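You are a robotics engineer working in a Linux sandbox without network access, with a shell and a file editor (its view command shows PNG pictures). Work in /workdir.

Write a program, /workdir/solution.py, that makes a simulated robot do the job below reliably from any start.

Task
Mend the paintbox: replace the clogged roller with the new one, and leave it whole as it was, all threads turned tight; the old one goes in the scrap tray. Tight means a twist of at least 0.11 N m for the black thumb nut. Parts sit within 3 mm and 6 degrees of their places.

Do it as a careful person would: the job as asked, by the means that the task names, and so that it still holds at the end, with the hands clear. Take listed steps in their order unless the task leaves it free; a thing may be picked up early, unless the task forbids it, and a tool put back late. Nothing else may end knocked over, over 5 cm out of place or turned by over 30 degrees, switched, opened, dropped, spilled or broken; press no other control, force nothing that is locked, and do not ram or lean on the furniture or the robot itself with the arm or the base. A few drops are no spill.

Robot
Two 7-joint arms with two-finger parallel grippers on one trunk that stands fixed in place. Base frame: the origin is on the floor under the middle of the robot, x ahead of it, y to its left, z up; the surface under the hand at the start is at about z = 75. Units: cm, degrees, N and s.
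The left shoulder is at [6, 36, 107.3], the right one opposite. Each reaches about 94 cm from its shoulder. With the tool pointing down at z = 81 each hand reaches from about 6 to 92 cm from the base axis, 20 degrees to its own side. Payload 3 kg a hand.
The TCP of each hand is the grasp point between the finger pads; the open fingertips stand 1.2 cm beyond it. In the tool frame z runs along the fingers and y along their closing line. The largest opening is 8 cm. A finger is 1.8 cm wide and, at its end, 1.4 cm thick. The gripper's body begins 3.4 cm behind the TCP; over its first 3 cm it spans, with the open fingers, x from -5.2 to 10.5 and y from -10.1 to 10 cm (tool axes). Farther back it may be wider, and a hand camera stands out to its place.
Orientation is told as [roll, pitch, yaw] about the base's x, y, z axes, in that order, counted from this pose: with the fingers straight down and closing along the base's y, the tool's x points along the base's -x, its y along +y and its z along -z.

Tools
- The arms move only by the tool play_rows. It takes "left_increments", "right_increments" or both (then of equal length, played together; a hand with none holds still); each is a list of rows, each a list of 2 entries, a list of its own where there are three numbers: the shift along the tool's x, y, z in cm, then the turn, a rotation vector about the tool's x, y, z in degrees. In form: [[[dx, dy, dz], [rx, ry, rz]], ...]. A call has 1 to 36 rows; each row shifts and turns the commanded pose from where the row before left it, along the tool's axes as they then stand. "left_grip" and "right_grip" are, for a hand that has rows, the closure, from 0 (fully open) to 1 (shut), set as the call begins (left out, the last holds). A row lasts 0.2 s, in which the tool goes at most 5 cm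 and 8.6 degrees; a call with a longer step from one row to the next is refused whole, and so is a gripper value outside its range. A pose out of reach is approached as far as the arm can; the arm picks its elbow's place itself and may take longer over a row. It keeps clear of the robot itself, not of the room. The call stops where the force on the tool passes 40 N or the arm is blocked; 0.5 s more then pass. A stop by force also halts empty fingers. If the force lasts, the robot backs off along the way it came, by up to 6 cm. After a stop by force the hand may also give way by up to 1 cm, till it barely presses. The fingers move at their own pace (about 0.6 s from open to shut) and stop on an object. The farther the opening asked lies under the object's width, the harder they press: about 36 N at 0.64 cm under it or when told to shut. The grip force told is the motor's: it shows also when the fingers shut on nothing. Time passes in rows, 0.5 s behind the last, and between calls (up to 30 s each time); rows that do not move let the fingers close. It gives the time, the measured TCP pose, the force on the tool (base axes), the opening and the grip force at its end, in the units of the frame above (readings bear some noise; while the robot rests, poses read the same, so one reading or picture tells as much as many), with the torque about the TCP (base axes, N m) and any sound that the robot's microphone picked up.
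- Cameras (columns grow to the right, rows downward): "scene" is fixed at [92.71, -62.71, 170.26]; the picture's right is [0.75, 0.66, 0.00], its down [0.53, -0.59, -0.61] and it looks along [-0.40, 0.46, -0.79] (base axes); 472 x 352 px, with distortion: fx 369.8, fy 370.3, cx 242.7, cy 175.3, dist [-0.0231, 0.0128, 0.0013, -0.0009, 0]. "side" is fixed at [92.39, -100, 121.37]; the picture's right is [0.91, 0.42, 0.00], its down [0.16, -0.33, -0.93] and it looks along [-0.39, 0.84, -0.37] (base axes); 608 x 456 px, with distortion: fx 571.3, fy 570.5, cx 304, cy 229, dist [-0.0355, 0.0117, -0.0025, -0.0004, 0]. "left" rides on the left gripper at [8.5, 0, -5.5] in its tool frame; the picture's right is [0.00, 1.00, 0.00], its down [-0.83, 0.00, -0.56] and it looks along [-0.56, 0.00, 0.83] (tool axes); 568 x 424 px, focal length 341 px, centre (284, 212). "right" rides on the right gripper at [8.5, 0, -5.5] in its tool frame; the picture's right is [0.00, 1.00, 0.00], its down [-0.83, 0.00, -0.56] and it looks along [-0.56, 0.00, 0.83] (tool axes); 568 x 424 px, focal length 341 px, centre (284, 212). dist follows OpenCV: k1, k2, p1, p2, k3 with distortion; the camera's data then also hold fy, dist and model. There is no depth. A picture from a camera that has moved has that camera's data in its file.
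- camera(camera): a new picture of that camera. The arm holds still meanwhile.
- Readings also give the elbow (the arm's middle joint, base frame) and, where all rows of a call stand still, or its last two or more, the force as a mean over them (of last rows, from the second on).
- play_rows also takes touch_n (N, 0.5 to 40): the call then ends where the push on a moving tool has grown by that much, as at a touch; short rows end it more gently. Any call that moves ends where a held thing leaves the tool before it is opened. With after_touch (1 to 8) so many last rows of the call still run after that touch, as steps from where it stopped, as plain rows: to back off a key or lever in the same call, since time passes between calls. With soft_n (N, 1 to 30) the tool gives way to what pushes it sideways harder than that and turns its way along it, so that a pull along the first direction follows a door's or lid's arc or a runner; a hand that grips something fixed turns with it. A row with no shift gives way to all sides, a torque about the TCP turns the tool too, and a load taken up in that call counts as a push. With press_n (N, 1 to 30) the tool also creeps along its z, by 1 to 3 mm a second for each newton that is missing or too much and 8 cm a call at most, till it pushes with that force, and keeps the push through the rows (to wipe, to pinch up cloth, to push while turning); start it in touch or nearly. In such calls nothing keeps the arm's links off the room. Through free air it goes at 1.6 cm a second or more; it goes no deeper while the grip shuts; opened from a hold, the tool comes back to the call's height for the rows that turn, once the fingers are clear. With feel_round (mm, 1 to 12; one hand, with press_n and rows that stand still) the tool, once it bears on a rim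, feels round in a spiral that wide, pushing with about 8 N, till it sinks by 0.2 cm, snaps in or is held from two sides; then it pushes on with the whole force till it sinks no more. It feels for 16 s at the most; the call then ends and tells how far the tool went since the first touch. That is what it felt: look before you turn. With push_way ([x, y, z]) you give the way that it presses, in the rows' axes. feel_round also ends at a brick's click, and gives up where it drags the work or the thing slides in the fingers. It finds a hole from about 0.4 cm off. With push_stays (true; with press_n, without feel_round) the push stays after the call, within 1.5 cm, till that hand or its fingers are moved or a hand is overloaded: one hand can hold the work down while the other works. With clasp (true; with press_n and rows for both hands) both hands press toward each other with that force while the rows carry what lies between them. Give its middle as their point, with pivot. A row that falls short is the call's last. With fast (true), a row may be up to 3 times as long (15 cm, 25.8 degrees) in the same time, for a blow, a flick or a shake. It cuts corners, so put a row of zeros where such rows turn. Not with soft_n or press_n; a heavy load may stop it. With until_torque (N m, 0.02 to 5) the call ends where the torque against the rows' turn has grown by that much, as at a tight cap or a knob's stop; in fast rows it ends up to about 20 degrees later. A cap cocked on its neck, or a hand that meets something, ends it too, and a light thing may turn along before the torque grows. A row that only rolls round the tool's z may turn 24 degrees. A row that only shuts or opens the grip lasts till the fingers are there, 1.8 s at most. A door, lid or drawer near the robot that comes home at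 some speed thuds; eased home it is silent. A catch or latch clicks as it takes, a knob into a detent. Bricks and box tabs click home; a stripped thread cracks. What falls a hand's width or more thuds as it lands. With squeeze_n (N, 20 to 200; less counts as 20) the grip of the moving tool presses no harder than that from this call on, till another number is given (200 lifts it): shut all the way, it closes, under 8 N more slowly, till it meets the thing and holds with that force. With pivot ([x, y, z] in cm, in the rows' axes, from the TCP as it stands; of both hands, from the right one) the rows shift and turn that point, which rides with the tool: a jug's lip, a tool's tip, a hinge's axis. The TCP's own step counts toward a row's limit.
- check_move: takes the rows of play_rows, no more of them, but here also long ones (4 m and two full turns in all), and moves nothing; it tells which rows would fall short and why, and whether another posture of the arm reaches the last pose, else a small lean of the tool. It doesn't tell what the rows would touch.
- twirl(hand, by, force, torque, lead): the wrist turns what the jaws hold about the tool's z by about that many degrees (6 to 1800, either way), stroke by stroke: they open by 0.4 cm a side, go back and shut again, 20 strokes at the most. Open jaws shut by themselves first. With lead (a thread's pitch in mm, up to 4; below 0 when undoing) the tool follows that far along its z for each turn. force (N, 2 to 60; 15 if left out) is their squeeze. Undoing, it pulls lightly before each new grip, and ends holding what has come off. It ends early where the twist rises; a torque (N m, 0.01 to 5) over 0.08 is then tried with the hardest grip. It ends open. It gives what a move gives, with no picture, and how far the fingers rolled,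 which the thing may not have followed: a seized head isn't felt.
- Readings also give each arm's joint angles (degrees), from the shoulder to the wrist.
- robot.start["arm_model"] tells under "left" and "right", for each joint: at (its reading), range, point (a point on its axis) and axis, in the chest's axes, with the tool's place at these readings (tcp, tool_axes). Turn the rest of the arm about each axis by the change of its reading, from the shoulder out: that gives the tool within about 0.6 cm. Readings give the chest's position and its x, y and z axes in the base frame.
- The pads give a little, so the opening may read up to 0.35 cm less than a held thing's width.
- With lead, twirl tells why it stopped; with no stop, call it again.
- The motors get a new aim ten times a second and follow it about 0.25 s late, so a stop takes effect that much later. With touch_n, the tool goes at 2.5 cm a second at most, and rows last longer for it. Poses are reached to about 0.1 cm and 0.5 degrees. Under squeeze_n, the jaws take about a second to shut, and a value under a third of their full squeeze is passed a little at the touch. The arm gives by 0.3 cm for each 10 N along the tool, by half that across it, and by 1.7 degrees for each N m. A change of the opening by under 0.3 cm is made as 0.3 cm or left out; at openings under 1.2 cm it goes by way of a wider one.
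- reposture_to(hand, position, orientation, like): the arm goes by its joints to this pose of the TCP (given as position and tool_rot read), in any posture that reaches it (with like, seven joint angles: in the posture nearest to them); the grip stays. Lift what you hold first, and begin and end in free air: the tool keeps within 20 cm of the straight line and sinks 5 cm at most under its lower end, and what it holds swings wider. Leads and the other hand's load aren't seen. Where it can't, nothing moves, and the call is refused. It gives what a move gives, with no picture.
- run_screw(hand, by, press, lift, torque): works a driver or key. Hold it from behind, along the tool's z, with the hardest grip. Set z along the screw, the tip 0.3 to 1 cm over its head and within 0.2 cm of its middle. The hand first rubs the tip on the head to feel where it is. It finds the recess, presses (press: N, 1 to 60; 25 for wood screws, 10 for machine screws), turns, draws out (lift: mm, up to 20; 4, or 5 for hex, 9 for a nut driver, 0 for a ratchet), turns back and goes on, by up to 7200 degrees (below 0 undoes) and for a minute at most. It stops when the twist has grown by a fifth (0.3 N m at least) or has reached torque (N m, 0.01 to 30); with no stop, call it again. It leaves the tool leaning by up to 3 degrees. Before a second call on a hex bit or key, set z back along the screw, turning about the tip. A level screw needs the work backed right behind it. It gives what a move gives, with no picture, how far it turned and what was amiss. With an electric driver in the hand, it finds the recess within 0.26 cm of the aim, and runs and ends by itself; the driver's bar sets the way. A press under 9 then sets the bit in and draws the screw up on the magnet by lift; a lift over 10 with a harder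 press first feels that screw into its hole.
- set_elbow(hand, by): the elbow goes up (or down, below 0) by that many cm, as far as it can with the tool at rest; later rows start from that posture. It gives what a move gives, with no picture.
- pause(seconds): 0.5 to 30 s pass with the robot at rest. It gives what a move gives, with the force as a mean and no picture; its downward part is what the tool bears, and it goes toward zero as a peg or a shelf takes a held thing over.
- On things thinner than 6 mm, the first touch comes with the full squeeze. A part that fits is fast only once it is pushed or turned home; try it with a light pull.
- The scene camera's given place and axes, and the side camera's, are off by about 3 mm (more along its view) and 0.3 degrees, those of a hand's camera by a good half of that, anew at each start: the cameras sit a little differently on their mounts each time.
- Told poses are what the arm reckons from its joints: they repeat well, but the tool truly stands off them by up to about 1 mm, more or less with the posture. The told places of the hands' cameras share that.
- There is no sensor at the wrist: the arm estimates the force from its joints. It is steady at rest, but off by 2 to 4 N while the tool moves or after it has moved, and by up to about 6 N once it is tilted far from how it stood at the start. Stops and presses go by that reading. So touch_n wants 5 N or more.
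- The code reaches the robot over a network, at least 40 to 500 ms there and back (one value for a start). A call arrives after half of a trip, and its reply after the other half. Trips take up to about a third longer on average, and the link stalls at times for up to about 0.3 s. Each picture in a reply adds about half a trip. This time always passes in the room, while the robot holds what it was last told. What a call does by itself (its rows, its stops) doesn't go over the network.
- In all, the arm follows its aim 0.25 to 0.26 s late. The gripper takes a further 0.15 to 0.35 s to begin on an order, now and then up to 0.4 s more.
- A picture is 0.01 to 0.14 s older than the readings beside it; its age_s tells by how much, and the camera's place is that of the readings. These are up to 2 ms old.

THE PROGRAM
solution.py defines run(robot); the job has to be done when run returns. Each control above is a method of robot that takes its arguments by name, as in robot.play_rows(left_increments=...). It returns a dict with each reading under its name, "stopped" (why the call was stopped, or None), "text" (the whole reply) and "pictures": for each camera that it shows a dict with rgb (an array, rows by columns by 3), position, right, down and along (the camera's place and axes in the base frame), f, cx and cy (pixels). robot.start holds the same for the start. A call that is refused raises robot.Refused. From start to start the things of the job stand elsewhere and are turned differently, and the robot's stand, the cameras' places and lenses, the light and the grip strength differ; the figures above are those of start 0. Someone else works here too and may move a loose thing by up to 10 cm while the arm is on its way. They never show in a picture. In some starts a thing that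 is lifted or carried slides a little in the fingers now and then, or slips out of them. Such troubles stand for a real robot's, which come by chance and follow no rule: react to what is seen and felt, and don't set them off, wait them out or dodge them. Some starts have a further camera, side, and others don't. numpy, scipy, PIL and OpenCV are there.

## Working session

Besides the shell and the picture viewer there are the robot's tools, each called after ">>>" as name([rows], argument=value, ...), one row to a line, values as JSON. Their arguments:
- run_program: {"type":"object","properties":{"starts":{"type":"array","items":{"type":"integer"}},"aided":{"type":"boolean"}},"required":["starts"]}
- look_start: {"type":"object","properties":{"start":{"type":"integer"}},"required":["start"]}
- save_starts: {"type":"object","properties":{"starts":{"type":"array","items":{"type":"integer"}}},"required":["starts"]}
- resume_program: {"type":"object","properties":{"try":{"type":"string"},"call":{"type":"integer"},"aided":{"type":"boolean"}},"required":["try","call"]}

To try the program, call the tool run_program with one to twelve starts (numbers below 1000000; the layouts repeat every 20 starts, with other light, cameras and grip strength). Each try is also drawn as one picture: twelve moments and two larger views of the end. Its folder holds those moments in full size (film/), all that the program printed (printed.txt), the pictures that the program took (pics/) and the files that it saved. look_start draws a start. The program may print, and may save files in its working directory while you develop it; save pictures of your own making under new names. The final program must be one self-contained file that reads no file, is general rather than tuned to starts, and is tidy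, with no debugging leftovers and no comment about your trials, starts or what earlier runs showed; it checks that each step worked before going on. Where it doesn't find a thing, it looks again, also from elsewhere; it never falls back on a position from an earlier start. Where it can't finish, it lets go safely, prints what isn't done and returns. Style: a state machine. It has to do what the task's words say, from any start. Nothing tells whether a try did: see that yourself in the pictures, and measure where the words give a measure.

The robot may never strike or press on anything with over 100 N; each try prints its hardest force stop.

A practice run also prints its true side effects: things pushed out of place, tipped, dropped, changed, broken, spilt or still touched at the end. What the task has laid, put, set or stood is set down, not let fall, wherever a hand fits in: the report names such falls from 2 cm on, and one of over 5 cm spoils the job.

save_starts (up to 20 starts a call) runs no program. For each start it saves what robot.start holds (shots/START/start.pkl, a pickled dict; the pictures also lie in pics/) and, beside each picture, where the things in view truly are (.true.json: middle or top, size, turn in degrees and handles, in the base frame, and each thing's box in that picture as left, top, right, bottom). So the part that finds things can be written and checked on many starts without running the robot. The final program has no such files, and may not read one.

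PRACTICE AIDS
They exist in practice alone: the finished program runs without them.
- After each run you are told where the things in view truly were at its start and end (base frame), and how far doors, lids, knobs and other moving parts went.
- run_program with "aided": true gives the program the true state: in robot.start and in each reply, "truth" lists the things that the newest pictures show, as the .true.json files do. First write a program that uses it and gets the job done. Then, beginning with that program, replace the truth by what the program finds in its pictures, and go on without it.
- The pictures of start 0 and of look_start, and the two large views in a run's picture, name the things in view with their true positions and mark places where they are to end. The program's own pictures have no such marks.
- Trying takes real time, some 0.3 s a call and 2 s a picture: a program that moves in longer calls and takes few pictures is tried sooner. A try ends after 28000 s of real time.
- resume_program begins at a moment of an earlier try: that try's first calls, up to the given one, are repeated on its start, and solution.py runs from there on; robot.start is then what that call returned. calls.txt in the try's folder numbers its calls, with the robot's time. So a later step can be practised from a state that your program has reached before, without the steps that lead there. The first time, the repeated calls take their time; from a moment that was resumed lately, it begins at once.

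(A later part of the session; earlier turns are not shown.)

```bash
cd /workdir; cat src/d_chain.py src/e_arm.py
```

```text
# ---------------------------------------------------------------- the arms' kinematics

HAND_BALLS = np.array([
    *[(0, y, z, 3.2) for y in (-7.4, -3, 3, 7.4) for z in (-6.4, -7.4)],
    (9.0, 0, -5.9, 2.2), (5.0, 0, -7.0, 1.5), (-3.6, 0, -5.8, 2.2),
    (0, 7, -12.5, 2.6), (0, -7, -12.5, 2.6), (0, 0, -13.5, 4.8), (0, 0, -19, 5.2), (0, 0, -23.5, 5.2)])
FINGER_POINTS = np.array(list(itertools.product(np.linspace(-0.9, 0.9, 7), np.linspace(0, 1.4, 5), (1.2, 0, -1.5))))
FOREARM_BALLS = np.array([(0, 0, 5.7), (0, 7.5, 5.7), (5, 9.5, 3.4), (9, 9, 3.4), (14, 8, 3.4),
                          (18, 5, 4.2), (22, 0, 6), (30, 0, 6), (38, 0, 7)])


class Chain:
    """An arm's joints and a model of its bulk, as balls."""

    def __init__(self, start, hand):
        model = start["arm_model"][hand]
        chest = pose(start["chest position"])
        chest[:3, :3] = np.transpose(start["chest axes"])
        self.inward = 1 if hand == "right" else -1
        self.rest, self.limits = np.array(model["at"]), np.array(model["range"])
        self.points, self.axes = place(chest, model["point"]), model["axis"] @ chest[:3, :3].T
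        self.tool = pose(model["tcp"])
        self.tool[:3, :3] = np.transpose(model["tool_axes"])
        self.tool = chest @ self.tool
        self.shoulder = self.points[0]

    def forward(self, joints):
        """The joints' points and axes, and the tool's pose."""
        moved, points, axes = np.eye(4), [], []
        for point, axis, angle in zip(self.points, self.axes, joints - self.rest):
            points.append(place(moved, point))
            axes.append(moved[:3, :3] @ axis)
            turn = pose(turn=axis * angle)
            turn[:3, 3] = point - turn[:3, :3] @ point
            moved = moved @ turn
        return np.array(points), np.array(axes), moved @ self.tool

    def solve(self, target, joints, swing=None):
        """The nearest joint angles for a pose, or None; swing puts the elbow so far to the left."""
        left = unit(np.cross(Z, target[:3, 3] - self.shoulder))
        low, high = np.minimum(self.limits[:, 0] + 4, joints - 1), np.maximum(self.limits[:, 1] - 4, joints + 1)
        for _ in range(25):
            points, axes, tool = self.forward(joints)
            error = np.r_[target[:3, 3] - tool[:3, 3], rotation_vector(target @ inverse(tool))]
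            rows = np.c_[np.radians(np.cross(axes, tool[:3, 3] - points)), axes].T
            if swing is not None:
                error = np.r_[error, swing - left @ (points[3] - self.shoulder)]
                elbow = np.radians(np.cross(axes, points[3] - points)) @ left * (np.arange(7) < 3)
                rows = np.vstack([rows, elbow])
            if np.abs(error).max() < 0.1:
                return joints if ((joints > low) & (joints < high)).all() else None
            step = rows.T @ np.linalg.solve(rows @ rows.T + 2e-4 * np.eye(len(rows)), error)
            joints = joints + step * min(1.0, 20 / np.abs(step).max())
        return None

    def balls(self, joints):
        """Centres and radii of balls that cover the hand (less its fingers) and the forearm."""
        points, axes, tool = self.forward(joints)
        back = axes[4] * np.sign(axes[4] @ (points[3] - points[5]))
        forearm = points[5] + FOREARM_BALLS[:, :2] @ np.array([back, self.inward * axes[5]])
        return (np.vstack([place(tool, HAND_BALLS[:, :3]), forearm]),
                np.r_[HAND_BALLS[:, 3], FOREARM_BALLS[:, 2]])

    def off_middle(self, tool):
        """How far the tool's yaw lies from the middle of the turn that the wrist has there."""
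        return wrap(yaw_of(tool) - self.middle_yaw(tool))

    def middle_yaw(self, tool):
        out = tool[:3, 3] - self.shoulder
        return math.degrees(math.atan2(out[1], out[0])) + 45 * self.inward

    def between(self, start, goal, step, turn):
        """Poses on the straight way to the goal, turning the way round that the wrist can."""
        spin = sum(sign * (self.middle_yaw(tool) + self.off_middle(tool))
                   for sign, tool in ((1, goal), (-1, start)))
        tilt = rotation_vector(inverse(pose(turn=spin * Z) @ start) @ goal)
        motion = np.r_[goal[:3, 3] - start[:3, 3], spin * Z]
        count = math.ceil(max(np.linalg.norm(motion[:3]) / step,
                              (abs(spin) + np.linalg.norm(tilt)) / turn) - 0.002)
        return [stepped(start, motion * share, np.eye(3)) @ pose(turn=tilt * share)
                for share in np.linspace(0, 1, count + 1)[1:]]


# ---------------------------------------------------------------- planning

CARRY_Z, OVER_ALL_Z, HIGH_Z = 84.5, 107.0, 120.0
GOOD_ROOM, LEAST_ROOM = 2.5, 0.7

Way = collections.namedtuple("Way", "room joints tool corners")
NO_WAY = Way(-99.0, None, None, [])


def roomiest(options):
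    """The first option with room enough, else the roomiest; the demand sinks as the search goes on."""
    best = NO_WAY
    for count, option in enumerate(options):
        best = option if option.room > best.room else best
        if best.room >= max(GOOD_ROOM - 0.04 * count, 2 * LEAST_ROOM):
            break
    return best


def rolled(tool, angle):
    return tool @ pose(turn=angle * Z)


class Planner:
    """Rehearses an arm's moves among the tall and the low things, as (shape, pose) pairs."""

    def __init__(self, chain, tall, low):
        self.chain = chain
        self.obstacles = [(shape, inverse(frame), weight)
                          for group, weight in ((tall, 1), (low, 3)) for shape, frame in group]

    def room(self, joints):
        """The least gap round the arm.  Low things may come closer; an arm that is stretched or
        near a joint's limit has none."""
        centres, radii = self.chain.balls(joints)
        lowest = (centres[:, 2] - radii).min()
        gaps = [weight * (shape.distance(place(into, centres)) - radii).min()
                for shape, into, weight in self.obstacles if weight == 1 or lowest < CARRY_Z - 1]
        to_limit = np.abs(self.chain.limits - joints[:, None]).min()
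        return min(gaps + [(joints[3] - 33) / 6, to_limit / 7, 3 * (lowest - TABLE - 1)])

    def follow(self, way, corners):
        """The way, carried on in straight lines through the corners."""
        room, joints, tool, _ = way
        if room <= 0:
            return NO_WAY
        for corner in corners:
            for tool in self.chain.between(tool, corner, 5, 25):
                joints = self.chain.solve(tool, joints)
                room = -99.0 if joints is None else min(room, self.room(joints))
                if room <= 0:
                    return NO_WAY
        return Way(room, joints, tool, way.corners + corners)

    def route(self, way, goal):
        """The way, carried on to the goal over the low things and round the tall ones."""
        if way.room <= 0 or apart(way.tool, goal) < 0.5 and min(way.tool[2, 3], goal[2, 3]) > CARRY_Z - 0.3:
            return self.follow(way, [goal])
        start, end = (at_height(tool, max(tool[2, 3], CARRY_Z)) for tool in (way.tool, goal))
        lowest = CARRY_Z + (7 if abs(start[2, 3] - end[2, 3]) > 10 else 0)

        def corners(level, detour):
            leave, arrive = shifted(start, detour), shifted(end, detour)
            across = [at_height(tool, max(tool[2, 3], level)) for tool in (leave, arrive)]
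            return [start, leave, *across, arrive, end, goal]

        ways = (self.follow(Way(99.0, way.joints, way.tool, []), corners(level, detour))
                for level in (lowest, OVER_ALL_Z) for detour in ((0, 0, 0), (0, 8, 0), (-6, -5, 0)))
        best = roomiest(ways)
        return Way(min(way.room, best.room), best.joints, best.tool, way.corners + best.corners)

    def visit(self, way, tool, stroke):
        """The way, carried on to a place of work, through the hand's stroke there and up again."""
        sweep = [rolled(tool, side * stroke / 2) for side in (1, -1)]
        if abs(self.chain.off_middle(tool)) + stroke / 2 > 170:
            return NO_WAY
        joints = self.chain.solve(tool, way.joints)
        if joints is not None and self.room(joints) < -1:
            return NO_WAY
        return self.follow(self.route(way, tool), sweep + [at_height(tool, max(tool[2, 3], CARRY_Z))])


# ---------------------------------------------------------------- the arms

class Trouble(Exception):
    """A step didn't work."""


class Lost(Trouble):
    """A thing isn't where it was last seen."""

    def __init__(self, thing):
        super().__init__(f"the {thing.name} isn't where it was")
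        self.thing = thing


TOLD_MOUNT = pose((8.5, 0, -5.5), -34.25 * Y) @ pose(turn=90 * Z)


def camera_pose(picture):
    left, _, right = np.linalg.svd(np.transpose([picture[axis] for axis in ("right", "down", "along")]))
    frame = pose(picture["position"])
    frame[:3, :3] = left @ right
    return frame


class Arm:
    """One arm with its gripper and camera.  It keeps track of its aim, the commanded pose.
    A picture tells the tool's pose more finely than the readings, whose offset it also gives."""
    MOST_ROWS, FULL_OPENING = 36, 8.0
    ELBOW_SWINGS = (0, 10, 20, -10)

    def __init__(self, robot, hand):
        self.robot, self.hand, self.reading = robot, hand, robot.start
        self.side = 1 if hand == "left" else -1
        self.chain = Chain(robot.start, hand)
        self.aim = camera_pose(robot.start["pictures"][hand]) @ inverse(TOLD_MOUNT)
        self.offsets = [self.aim[:3, 3] - self.read("position")]
        self.mount, self.tint, self.calibrated = TOLD_MOUNT, None, False
        self.parked = downward((33, 45 * self.side, HIGH_Z), 0)
        self.overview = downward((50, 5 * self.side, 117), 0, 20)
        postures = (self.chain.solve(self.overview, self.joints, swing) for swing in self.ELBOW_SWINGS)
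        self.postures = [joints for joints in postures if joints is not None]

    def read(self, name):
        return np.array(self.reading[f"{self.hand}_{name}"], float)

    @property
    def tool(self):
        roll, pitch, yaw = self.read("tool_rot")
        position = self.read("position") + np.mean(self.offsets[-8:], axis=0)
        return downward(position, yaw, pitch) @ pose(turn=-roll * X)

    @property
    def joints(self):
        return self.read("joint angles")

    @property
    def opening(self):
        return float(self.read("opening"))

    @property
    def way(self):
        return Way(99.0, self.joints, self.aim, [])

    def play(self, poses, opening=None, **options):
        """Takes the tool through the poses; tells whether a touch ended the move."""
        if opening is not None:
            options[f"{self.hand}_grip"] = 1 - opening / self.FULL_OPENING
        for first in range(0, len(poses), self.MOST_ROWS):
            rows = []
            for goal in poses[first:first + self.MOST_ROWS]:
                step = inverse(self.aim) @ goal
                shift, turn = step[:3, 3].round(2), rotation_vector(step).round(1)
                self.aim = self.aim @ pose(shift, turn)
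                rows.append([shift.tolist(), turn.tolist()])
            self.reading = self.robot.play_rows(**{f"{self.hand}_increments": rows}, **options)
            stopped = self.reading["stopped"]
            touched = bool(stopped) and "as much as was asked" in stopped
            log_call(self, rows, options)  # DEBUG
            if touched:
                self.aim = at_height(self.aim, self.tool[2, 3])
            error = inverse(self.aim) @ self.tool
            if np.linalg.norm(error[:3, 3]) > 0.4 or np.linalg.norm(rotation_vector(error)) > 2.5:
                self.aim = self.tool
            if touched:
                return True
            if stopped:
                raise Trouble(stopped)
        return False

    def move(self, *corners, step=3.5, **options):
        poses = []
        for corner in corners:
            poses += self.chain.between(poses[-1] if poses else self.aim, corner, step, 8.0)
        return self.play(poses or [self.aim], **options)

    def roll(self, angle, sink=0.0, rests=0, **options):
        """Rolls the tool about its z, which turns a nut down for an angle above zero."""
        count = math.ceil(abs(angle) / 23)
        shares = [k / count for k in range(1, count + 1)] + [1.0] * rests
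        return self.play([self.aim @ pose(sink * k * Z, angle * k * Z) for k in shares], **options)

    def open(self, opening):
        self.play([self.aim], opening)

    def shut(self, squeeze):
        self.play([self.aim], 0.0, squeeze_n=squeeze)

    def twist(self):
        """The mean torque about the vertical over some small rolls; one reading is too rough."""
        readings = []
        for _ in range(8):
            self.roll(2.5)
            readings.append(self.read("ft_torque")[2])
        return np.mean(readings)

    def lower(self, goal, step, touch, beyond=0.0):
        """Goes gently down to the goal and so far beyond it, or till it touches; tells how far
        above the goal it is.  An early touch may be the arm's own noise, so it is tried again."""
        for firmness in (touch, touch + 3):
            touched = self.move(shifted(goal, -beyond * Z), step=step, touch_n=firmness)
            if not touched or self.tool[2, 3] < goal[2, 3] + 0.2:
                break
        return self.tool[2, 3] - goal[2, 3]

    def feel_for_hole(self):
        still = {f"{self.hand}_increments": [[[0, 0, 0], [0, 0, 0]]] * 3}
        self.reading = self.robot.play_rows(**still, press_n=6, feel_round=3)
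        self.aim = self.tool
        log_call(self, [], {})  # DEBUG

    def take_posture(self, joints):
        """Swings the elbow to where it is at these joint angles, with the tool at the same pose."""
        elbows = [self.chain.forward(angles)[0][3] for angles in (joints, self.joints)]
        if np.linalg.norm(elbows[0] - elbows[1]) > 2.5:
            self.reading = self.robot.reposture_to(
                hand=self.hand, position=self.read("position").tolist(),
                orientation=self.read("tool_rot").tolist(), like=joints.round(1).tolist())
            self.aim = self.tool
            log_posture(self, joints)  # DEBUG

    def look(self):
        self.play([self.aim])
        reply = self.robot.camera(camera=self.hand)
        picture = reply["pictures"][self.hand]
        self.aim = camera_pose(picture) @ inverse(TOLD_MOUNT)
        self.offsets.append(self.aim[:3, 3] - self.read("position"))
        view = View(picture, self.aim, self.mount, self.opening, self.tint)
        self.tint = view.tint
        log_look(self, view, reply)  # DEBUG
        return view
```

```bash
cd /workdir; cat src/f_things.py; sed -n 1,300p src/g_job.py
```

```text
# ---------------------------------------------------------------- the things of the job

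def held(depth, yaw, pitch=0.0):
    """A part's pose in the tool's frame, with the part's origin so far beyond the TCP."""
    return pose(depth * Z) @ inverse(downward((0, 0, 0), yaw, pitch))


def spins(step):
    return [pose(turn=angle * Z) for angle in range(0, 360, step)]


class Thing:
    """Something that stands on the table and may hold parts.  It has no frame until it is found."""

    def __init__(self, name, bare, yaw=0, yaw_range=0):
        self.name, self.bare, self.yaw, self.yaw_range = name, bare, yaw, yaw_range
        self.frame, self.parts = None, []

    def shape_with(self, parts):
        shape = Shape(self.bare.key or next((part.shape.key for part in parts), "wood"))
        shape.add(self.bare, np.eye(4))
        for part in parts:
            shape.add(part.shape, part.local)
        return shape

    @property
    def shape(self):
        return self.shape_with(self.parts)

    @property
    def levelled(self):
        return upright((*self.frame[:2, 3], TABLE), yaw_of(self.frame))


class Part:
    """A part of the paintbox.  Its local pose is told in the frame of what holds it.  A part is
    astray where it has come to lie by mishap, until it is put down anew.

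    WIDTH and OPENING are the fingers' when shut on it and when round it, HOVER is the height
    from which it is lowered, and REACH how far its ends lie out from a round part's.  LYING holds
    its poses on a level top, each with the yaws that differ; ASKEW is how far off it may rest on
    its seat, and PLAY how far it may be turned in it."""
    SQUEEZE, REACH, THREAD = 30, 0.0, 0.0

    def __init__(self, name, shape, home):
        self.name, self.shape, self.home = name, shape, home
        self.holder, self.local, self.astray = None, home, False

    @property
    def frame(self):
        return self.holder.frame @ self.local

    @frame.setter
    def frame(self, frame):
        self.local = inverse(self.holder.frame) @ frame

    def give_to(self, holder, local):
        if self.holder:
            self.holder.parts.remove(self)
        holder.parts.append(self)
        self.holder, self.local = holder, local

    def sits(self, local, seat):
        off = inverse(seat) @ local
        return np.linalg.norm(off[:3, 3]) < 0.3 and abs(self.AXIS @ off[:3, :3] @ self.AXIS) > 0.99

    def alike(self):
        """The local poses that differ from the part's own only by its symmetry."""
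        return [self.local]

    def lying(self, grip):
        """The pose in which the part is put on a level top from this grip."""
        return self.LYING[0][0]


class Nut(Part):
    WIDTH, OPENING, SQUEEZE, HOVER = 2.15, 2.75, 20, 2.0
    LYING = [(pose(NUT_HALF * Z), 0), (pose(NUT_RADIUS * Z, -90 * Y), 90)]
    AXIS, ASKEW, PLAY = Z, np.array([0.5, 0.5, 0.9, 20, 20, 0]), 0
    THREAD, PITCH, SEATED = 0.6, 0.1, 0.22
    GRIP, MOST_PITCH = held(0.75, 0), 38
    tight = True

    @property
    def on_side(self):
        return abs(self.frame[2, 2]) < 0.7

    def grips(self):
        if self.on_side:
            return [held(0.6, 0, 75), held(0.6, 0, 90)]
        return [self.GRIP] + ([held(0.9, 0, 20), held(1.0, 0, 35)] if self.astray else [])

    def alike(self):
        return [self.local @ turn for turn in ([pose(), pose(turn=180 * X)] if self.on_side else spins(30))]

    def lying(self, grip):
        """A nut that was taken on its side is put down so steeply that it tips onto its face."""
        tilt = max(0.0, math.acos(np.clip(-grip[2, 2], -1, 1)) - math.radians(self.MOST_PITCH))
        return pose((NUT_RADIUS * math.sin(tilt) + NUT_HALF * math.cos(tilt)) * Z, -math.degrees(tilt) * Y)


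class Cover(Part):
    WIDTH, OPENING, HOVER, REACH = 3.35, 4.6, 2.3, 4.0
    LYING = [(pose(), 90)]
    AXIS, ASKEW, PLAY = X, np.array([4, 3, 1.6, 12, 12, 25]), 6

    def grips(self):
        return [held(1.95, 0), held(1.95, 180)]


class Roller(Part):
    WIDTH, OPENING, HOVER = 3.15, 4.0, 3.0
    LYING = [(pose(DRUM_RADIUS * Z), 90), (pose(1.88 * Z, 37 * X), 180)]
    AXIS, ASKEW, PLAY = Y, np.array([2.5, 1.2, 0.9, 20, 0, 45]), 10

    def grips(self):
        return [held(0.4, yaw, pitch) for pitch in ((0, 20, 35) if self.astray else (0,)) for yaw in (-90, 90)]


class BareMat:
    """Which points of the table are bare mat, as a view shows it."""
    CELL, CORNER, CELLS = 0.5, np.array([15.0, -45.0]), (120, 200)

    def __init__(self, view, things):
        mat = cv2.morphologyEx(view.colours["mat"], cv2.MORPH_CLOSE, np.ones((7, 7)))
        level = self.CORNER + self.CELL * np.dstack(np.indices(self.CELLS))
        self.points = np.dstack([level, np.full(self.CELLS, TABLE)])
        self.bare = sample(mat, view.project(self.points)) > 0.4
        for shape, frame in things:
            self.occupy(shape, frame)

    def occupy(self, shape, frame):
        self.bare &= shape.distance(place(inverse(frame), self.points + 0.4 * Z)) > 0.5

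    def frames_for(self, part, grip, box, shoulder):
        """Spot by spot, the poses in which the part can be put on bare mat, handy to the box."""
        clearance = self.CELL * cv2.distanceTransform(
            np.pad(self.bare, 1).astype(np.uint8), cv2.DIST_L2, 5)[1:-1, 1:-1]
        spots = self.points[::5, ::5][clearance[::5, ::5] > 4.5]
        from_box, from_shoulder = (np.linalg.norm((spots - point)[:, :2], axis=1) for point in (box, shoulder))
        costs = np.abs(from_box - 17) + 0.3 * np.abs(from_shoulder - 45)
        for spot in spots[np.argsort(costs)[:60]]:
            frames = [pose(spot) @ spin @ part.lying(grip) for spin in spins(45)]
            ends = [place(frame, [part.REACH * X, -part.REACH * X])[:, :2] for frame in frames]
            clear = sample(clearance, ((np.array(ends) - self.CORNER) / self.CELL)[..., ::-1])
            yield [frame for frame, gaps in zip(frames, clear) if gaps.min() > 4.3]


# ---------------------------------------------------------------- the job

VANTAGES = [(50, 21), (42, 4), (46, 34), (58, 8)]
WORK_MIDDLE, WORK_REACH = (48, -5, TABLE), (28, 70)
SEARCH_Z, SEARCH_SHIFTS = 97.0, [0 * X, -14 * X, 16 * Y, -16 * Y, 14 * X]
FOUND, SEEN, GLIMPSED = 0.5, 0.55, 0.4
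BOX_PLAY = np.array([0, 0, 0.3, 0.3, 0.3, 0])
STROKES = (270, 180, 90)
TIGHT_TWIST, FIRM_SQUEEZE, HARD_SQUEEZE = 0.11, 28, 36
MOST_TROUBLES = 30

Stance = collections.namedtuple("Stance", "room way local stroke")
Plan = collections.namedtuple("Plan", "room arm joints grip stance")


class Job:
    """The state machine.  Each state is a method that returns the next one."""

    def __init__(self, robot):
        self.robot = robot
        self.arms = [Arm(robot, "left"), Arm(robot, "right")]
        self.table, self.hand = Thing("table", Shape()), Thing("hand", Shape())
        self.table.frame = np.eye(4)
        self.box, self.tray = Thing("paintbox", BODY, 90, 90), Thing("scrap tray", TRAY, 0, 45)
        self.rest = Thing("roller rest", REST, 90, 90)
        self.leaflet, self.press = Thing("leaflet", LEAFLET, 0, 20), Thing("press", PRESS)
        self.cover = Cover("cover", COVER, pose(BODY_TOP * Z))
        self.old = Roller("clogged roller", OLD_ROLLER, pose(AXLE_Z * Z))
        self.new = Roller("new roller", NEW_ROLLER, pose(AXLE_Z * Z))
        self.nuts = [Nut(name, NUT, pose((side * STUD_X, 0, COVER_TOP + NUT_HALF)))
                     for name, side in (("first nut", -1), ("second nut", 1))]
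        for part in (self.old, self.cover, *self.nuts):
            part.give_to(self.box, part.home)
        self.new.give_to(self.rest, pose(REST_AXLE_Z * Z))
        self.part = self.target = self.grip = self.stance = self.mat = self.trouble = self.lost = None
        self.heights, self.twists, self.turned = [], [], 0.0
        self.tried, self.failed_puts, self.grip_is_known = [], 0, True

    def run(self):
        state, troubles = self.survey, 0
        while state:
            try:
                log_state(self, state)  # DEBUG
                state = state()
            except (Trouble, self.robot.Refused) as trouble:
                print(f"Trouble in state {state.__name__}: {trouble}")
                self.trouble, troubles = trouble, troubles + 1
                state = None if state == self.give_up else (
                    self.recover if troubles <= MOST_TROUBLES else self.give_up)
        undone = dict.fromkeys(f"the {part.name}" for part, _ in self.tasks())
        print("Not finished. Still to be done: " + ", ".join(undone) if undone else "The paintbox is mended.")

    # ------------------------------------------------------------ what is known

    def tasks(self):
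        """The (part, where it goes) pairs that are due, in their order."""
        closing = (self.cover, *self.nuts)
        strays = [(part, self.table) for part in (self.new, *closing) if part.astray]
        scrap = [] if self.scrapped() else [(self.old, self.tray)]
        if self.new.holder is self.box:
            return strays + scrap + [(part, self.box) for part in closing if part.holder is not self.box
                                     or part in self.nuts and not part.tight]
        return (strays + [(part, self.table) for part in closing[::-1] if part.holder is self.box]
                + scrap + [(self.new, self.box)])

    def scrapped(self):
        return self.old.holder is self.table and np.abs(
            place(inverse(self.tray.frame), self.old.frame[:3, 3])).max() < 5.5

    def low_things(self, *left_out):
        """The (shape, pose) pairs of the known things on the table and in the hand."""
        holders = [thing for thing in (self.box, self.tray, self.rest) if thing.frame is not None]
        parts = [part for holder in (*holders, self.table, self.hand) for part in holder.parts]
        return ([(thing.bare, thing.frame) for thing in holders if thing not in left_out]
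                + [(part.shape, part.frame) for part in parts if part not in left_out])

    def planner(self, arm):
        tall = [(thing.bare, thing.frame) for thing in (self.leaflet, self.press)
                if thing.frame is not None]
        return Planner(arm.chain, tall, self.low_things(self.part))

    # ------------------------------------------------------------ moving and looking

    def travel(self, goal, **options):
        """Takes the hand to the goal; under the carrying height it goes down by feel."""
        way = self.planner(self.arm).route(self.arm.way, goal)
        if way.room < LEAST_ROOM / 2:
            raise Trouble("the arm has no free way")
        low = goal[2, 3] <= CARRY_Z - 0.3
        self.arm.move(*(way.corners[:-1] if low else way.corners), **options)
        if low and self.arm.lower(goal, 0.5, 9) > 0.3:
            raise Trouble("the hand met something on its way down")

    def look(self):
        """A new view; it also tells how a held part sits in the fingers."""
        view = self.arm.look()
        self.hand.frame = view.tool
        for part in self.hand.parts:
            self.check_grip()
            ranges = (0, 0, 0.5, 0, 0, 0) if part in self.nuts else (0.5, 0, 0.5, 0, 10, 0)
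            fit = match(view, part.shape, part.frame, ranges, view.tool[:3, :3],
                        play=np.array([0, 0.02, 0, 0.3, 0, 0.3]))
            log_fit(self, part, fit, "in hand")  # DEBUG
            self.grip_is_known = fit.support > (GLIMPSED if part in self.nuts else SEEN)
            if self.grip_is_known:
                part.frame = fit.frame
        return view

    def look_down_on(self, point, z, yaw):
        """A view of a point from this height, or None if the hand can't get there."""
        arm, planner = self.arm, self.planner(self.arm)
        tools = [downward((*point[:2], z), yaw + turn) @ pose((z - CARRY_Z) / 3 * X) for turn in (0, 180)]
        tools.sort(key=lambda tool: abs(arm.chain.off_middle(tool)))
        way = roomiest(planner.route(arm.way, tool) for tool in tools)
        if way.room < LEAST_ROOM:
            return None
        arm.move(*way.corners)
        return self.look()

    @property
    def gripping(self):
        return abs(self.arm.opening - self.part.WIDTH) < 0.25

    def check_grip(self):
        if not self.gripping:
            raise Lost(self.part)

    def sight(self, thing, view, reach=1.2):
        """Finds a thing or a lying part again, near to where it was."""
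        if isinstance(thing, Part):
            guess, yaw, play, left_out = thing.frame, thing.PLAY, 0.0, [thing]
        else:
            guess, yaw, play, left_out = thing.levelled, 6, BOX_PLAY, [thing, *thing.parts]
        fit = match(view, thing.shape, guess, (reach, reach, 0, 0, 0, yaw),
                    others=self.low_things(*left_out), play=play)
        log_fit(self, thing, fit, "sight")  # DEBUG
        if fit.support < SEEN or fit.colour < 0.03:
            raise Lost(thing)
        thing.frame = fit.frame

    def gauge_box(self, views):
        """The box's pose from the edges of its body and nuts; the cover and the roller have play."""
        nuts = [nut for nut in self.nuts if nut.holder is self.box]
        shape, others = self.box.shape_with(nuts), self.low_things(self.box, *nuts)
        frame = refine(views, shape, self.box.frame, BOX_PLAY + (0.3, 0.3, 0, 0, 0, 2),
                       others=others, reaches=(3, 2, 2))
        log_gauge(self, views, shape, others, frame)  # DEBUG
        if min(Fit(view, shape, frame, others).support for view in views) < FOUND:
            raise Lost(self.box)
        self.box.frame = frame

    def line_up(self, thing, tool_pose):
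        """Brings the hand just over its work, by a look from above and one from close by.
        The box is first seen with the hand turned across it."""
        arm, planner = self.arm, self.planner(self.arm)
        self.tried.append(tool_pose())
        hover = shifted(tool_pose(), self.part.HOVER * Z)
        above = at_height(hover, max(CARRY_Z, hover[2, 3] + 1.5))
        if thing is self.box:
            asides = sorted((rolled(above, angle) for angle in (90, -90)),
                            key=lambda tool: abs(arm.chain.off_middle(tool)))
            asides += [above @ pose(7 * side * Y) for side in (1, -1)] + [above]
            best = roomiest(planner.route(planner.route(arm.way, aside), hover)._replace(tool=aside)
                            for aside in asides)
            above = above if best is NO_WAY else best.tool
        self.travel(above)
        first = self.look()
        self.sight(thing, first)
        self.travel(shifted(tool_pose(), self.part.HOVER * Z))
        second = self.look()
        if thing is self.box:
            self.gauge_box([first, second])
        else:
            self.sight(thing, second, 0.5)

    # ------------------------------------------------------------ planning

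    def promise(self, tool):
        """The most room that a tool pose can count for: little where it has failed more than once,
        or where the fingers have to go close by something to get round a part that is astray."""
        tries = sum(apart(tool, other) < 1 and np.linalg.norm(rotation_vector(inverse(other) @ tool)) < 12
                    for other in self.tried)
        rooms = [LEAST_ROOM + 9 / 4 ** tries]
        if self.part.astray:
            finger = FINGER_POINTS + self.part.OPENING / 2 * Y
            points = place(tool, np.vstack([finger, finger * (1, -1, 1)]))
            rooms += [1.3 + 4 * shape.distance(place(inverse(frame), points)).min()
                      for shape, frame in self.low_things(self.part)]
        return min(rooms)

    def best_stance(self, planner, way, holder, choices, grip):
        """The roomiest way for the hand to work on the part at one of its local poses in a holder;
        the choices come in groups, the better ones first."""
        strokes = (0,)
        if self.part in self.nuts and (holder is self.box or not self.part.astray):
            strokes = STROKES if holder is self.box else (90,)
        way, into_tool = Way(99.0, way.joints, way.tool, []), inverse(grip)

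        def stances():
            for group, stroke in itertools.product(choices, strokes):
                tools = [(holder.frame @ local @ into_tool, local) for local in group]
                for tool, local in sorted(tools, key=lambda item: abs(planner.chain.off_middle(item[0]))):
                    visit = planner.visit(way, tool, stroke)
                    yield Stance(min(visit.room, self.promise(tool)), visit, local, stroke)
        return roomiest(stances())

    def pick_stance(self, planner, way, grip):
        part = self.part
        choices = [part.alike()]
        if part in (self.old, self.new) and part.holder is not self.box:
            choices.append([part.local @ pose(turn=lean * Y) for lean in (-18, 18)])
        return self.best_stance(planner, way, part.holder, choices, grip)

    def put_stance(self, planner, way, grip):
        part = self.part
        if self.target is self.table:
            choices = self.mat.frames_for(part, grip, self.box.frame[:3, 3], planner.chain.shoulder)
        elif self.target is self.tray:
            choices = [[pose(TRAY_FLOOR * Z) @ spin @ part.lying(grip) for spin in spins(45)]]
        elif part in self.nuts:
            choices = [[part.home @ spin for spin in spins(30)]]
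        else:
            choices = [[part.home @ spin] for spin in spins(360 if part is self.cover else 180)]
        return self.best_stance(planner, way, self.target, choices, grip)

    def plans(self):
        """Ways to take the part and bring it to its target, those of the arm at work first."""
        grips = self.part.grips()[:1 if self.part in self.nuts and self.part.holder is self.box else None]
        for arm in sorted(self.arms, key=lambda arm: arm is not self.arm):
            planner = self.planner(arm)
            for joints, grip in itertools.product(arm.postures, grips):
                pick = put = self.pick_stance(planner, Way(99.0, joints, arm.overview, []), grip)
                if pick.room >= LEAST_ROOM and not self.part.holder is self.target is self.box:
                    put = self.put_stance(planner, pick.way, grip)
                yield Plan(min(pick.room, put.room), arm, joints, grip, pick)

    # ------------------------------------------------------------ states: finding things

    def survey(self):
        """Both hands look over the table from high up, from further places while a thing is missing."""
        for arm in self.arms:
            arm.move(at_height(arm.aim, HIGH_Z), arm.parked)
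        merits = dict.fromkeys((self.box, self.rest, self.tray, self.leaflet, self.press), FOUND)
        for x, y in VANTAGES:
            missing = [thing for thing, merit in merits.items() if merit <= FOUND]
            for arm in self.arms if missing else ():
                arm.move(downward((x, y * arm.side, HIGH_Z), 0, 20))
                view = arm.look()
                arm.move(arm.parked)
                for thing in missing:
                    resting = upright(WORK_MIDDLE, thing.yaw)
                    for fit in find(view, thing.shape, resting, WORK_REACH, thing.yaw_range)[:1]:
                        log_fit(self, thing, fit, "survey")  # DEBUG
                        if fit.merit > merits[thing]:
                            merits[thing], thing.frame = fit.merit, fit.frame
        for thing in (self.box, self.rest, self.tray):
            if thing.frame is None:
                print(f"The {thing.name} wasn't found.")
                return None
        return self.choose

    def choose(self):
        """Takes the next task, with a new look over the table."""
        self.travel(self.arm.overview)
        self.mat = BareMat(self.look(), self.low_things())
        if not self.tasks():
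            return self.finish
        self.part, self.target = self.tasks()[0]
        self.failed_puts = 0
        return self.plan

    def plan(self):
        """Picks the arm, its posture and its grip for the task."""
        plan = roomiest(self.plans())
        if plan.room < LEAST_ROOM:
            raise Trouble(f"neither arm has room to move the {self.part.name}")
        log_plan(self, plan)  # DEBUG
        if plan.arm is not self.arm:
            self.travel(self.arm.parked)
            self.arm = plan.arm
        self.travel(self.arm.overview, opening=self.part.OPENING)
        self.arm.take_posture(plan.joints)
        if not self.arm.calibrated:
            return self.calibrate
        self.grip, self.stance, self.part.local = plan.grip, plan.stance, plan.stance.local
        return self.approach

    def calibrate(self):
        """Finds how the camera truly sits on the hand, by rolling the hand over the box."""
        arm, planner = self.arm, self.planner(self.arm)
        middles = sorted((downward(at_height(self.box.frame, CARRY_Z + 0.5)[:3, 3], yaw)
                          for yaw in range(0, 360, 30)), key=lambda tool: abs(arm.chain.off_middle(tool)))
        stance = roomiest(Stance(planner.visit(arm.way, middle, stroke).room, None, middle, stroke)
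                          for stroke in STROKES for middle in middles)
        if stance.room < LEAST_ROOM:
            raise Trouble("the hand has no room over the paintbox")
        self.travel(stance.local)
```

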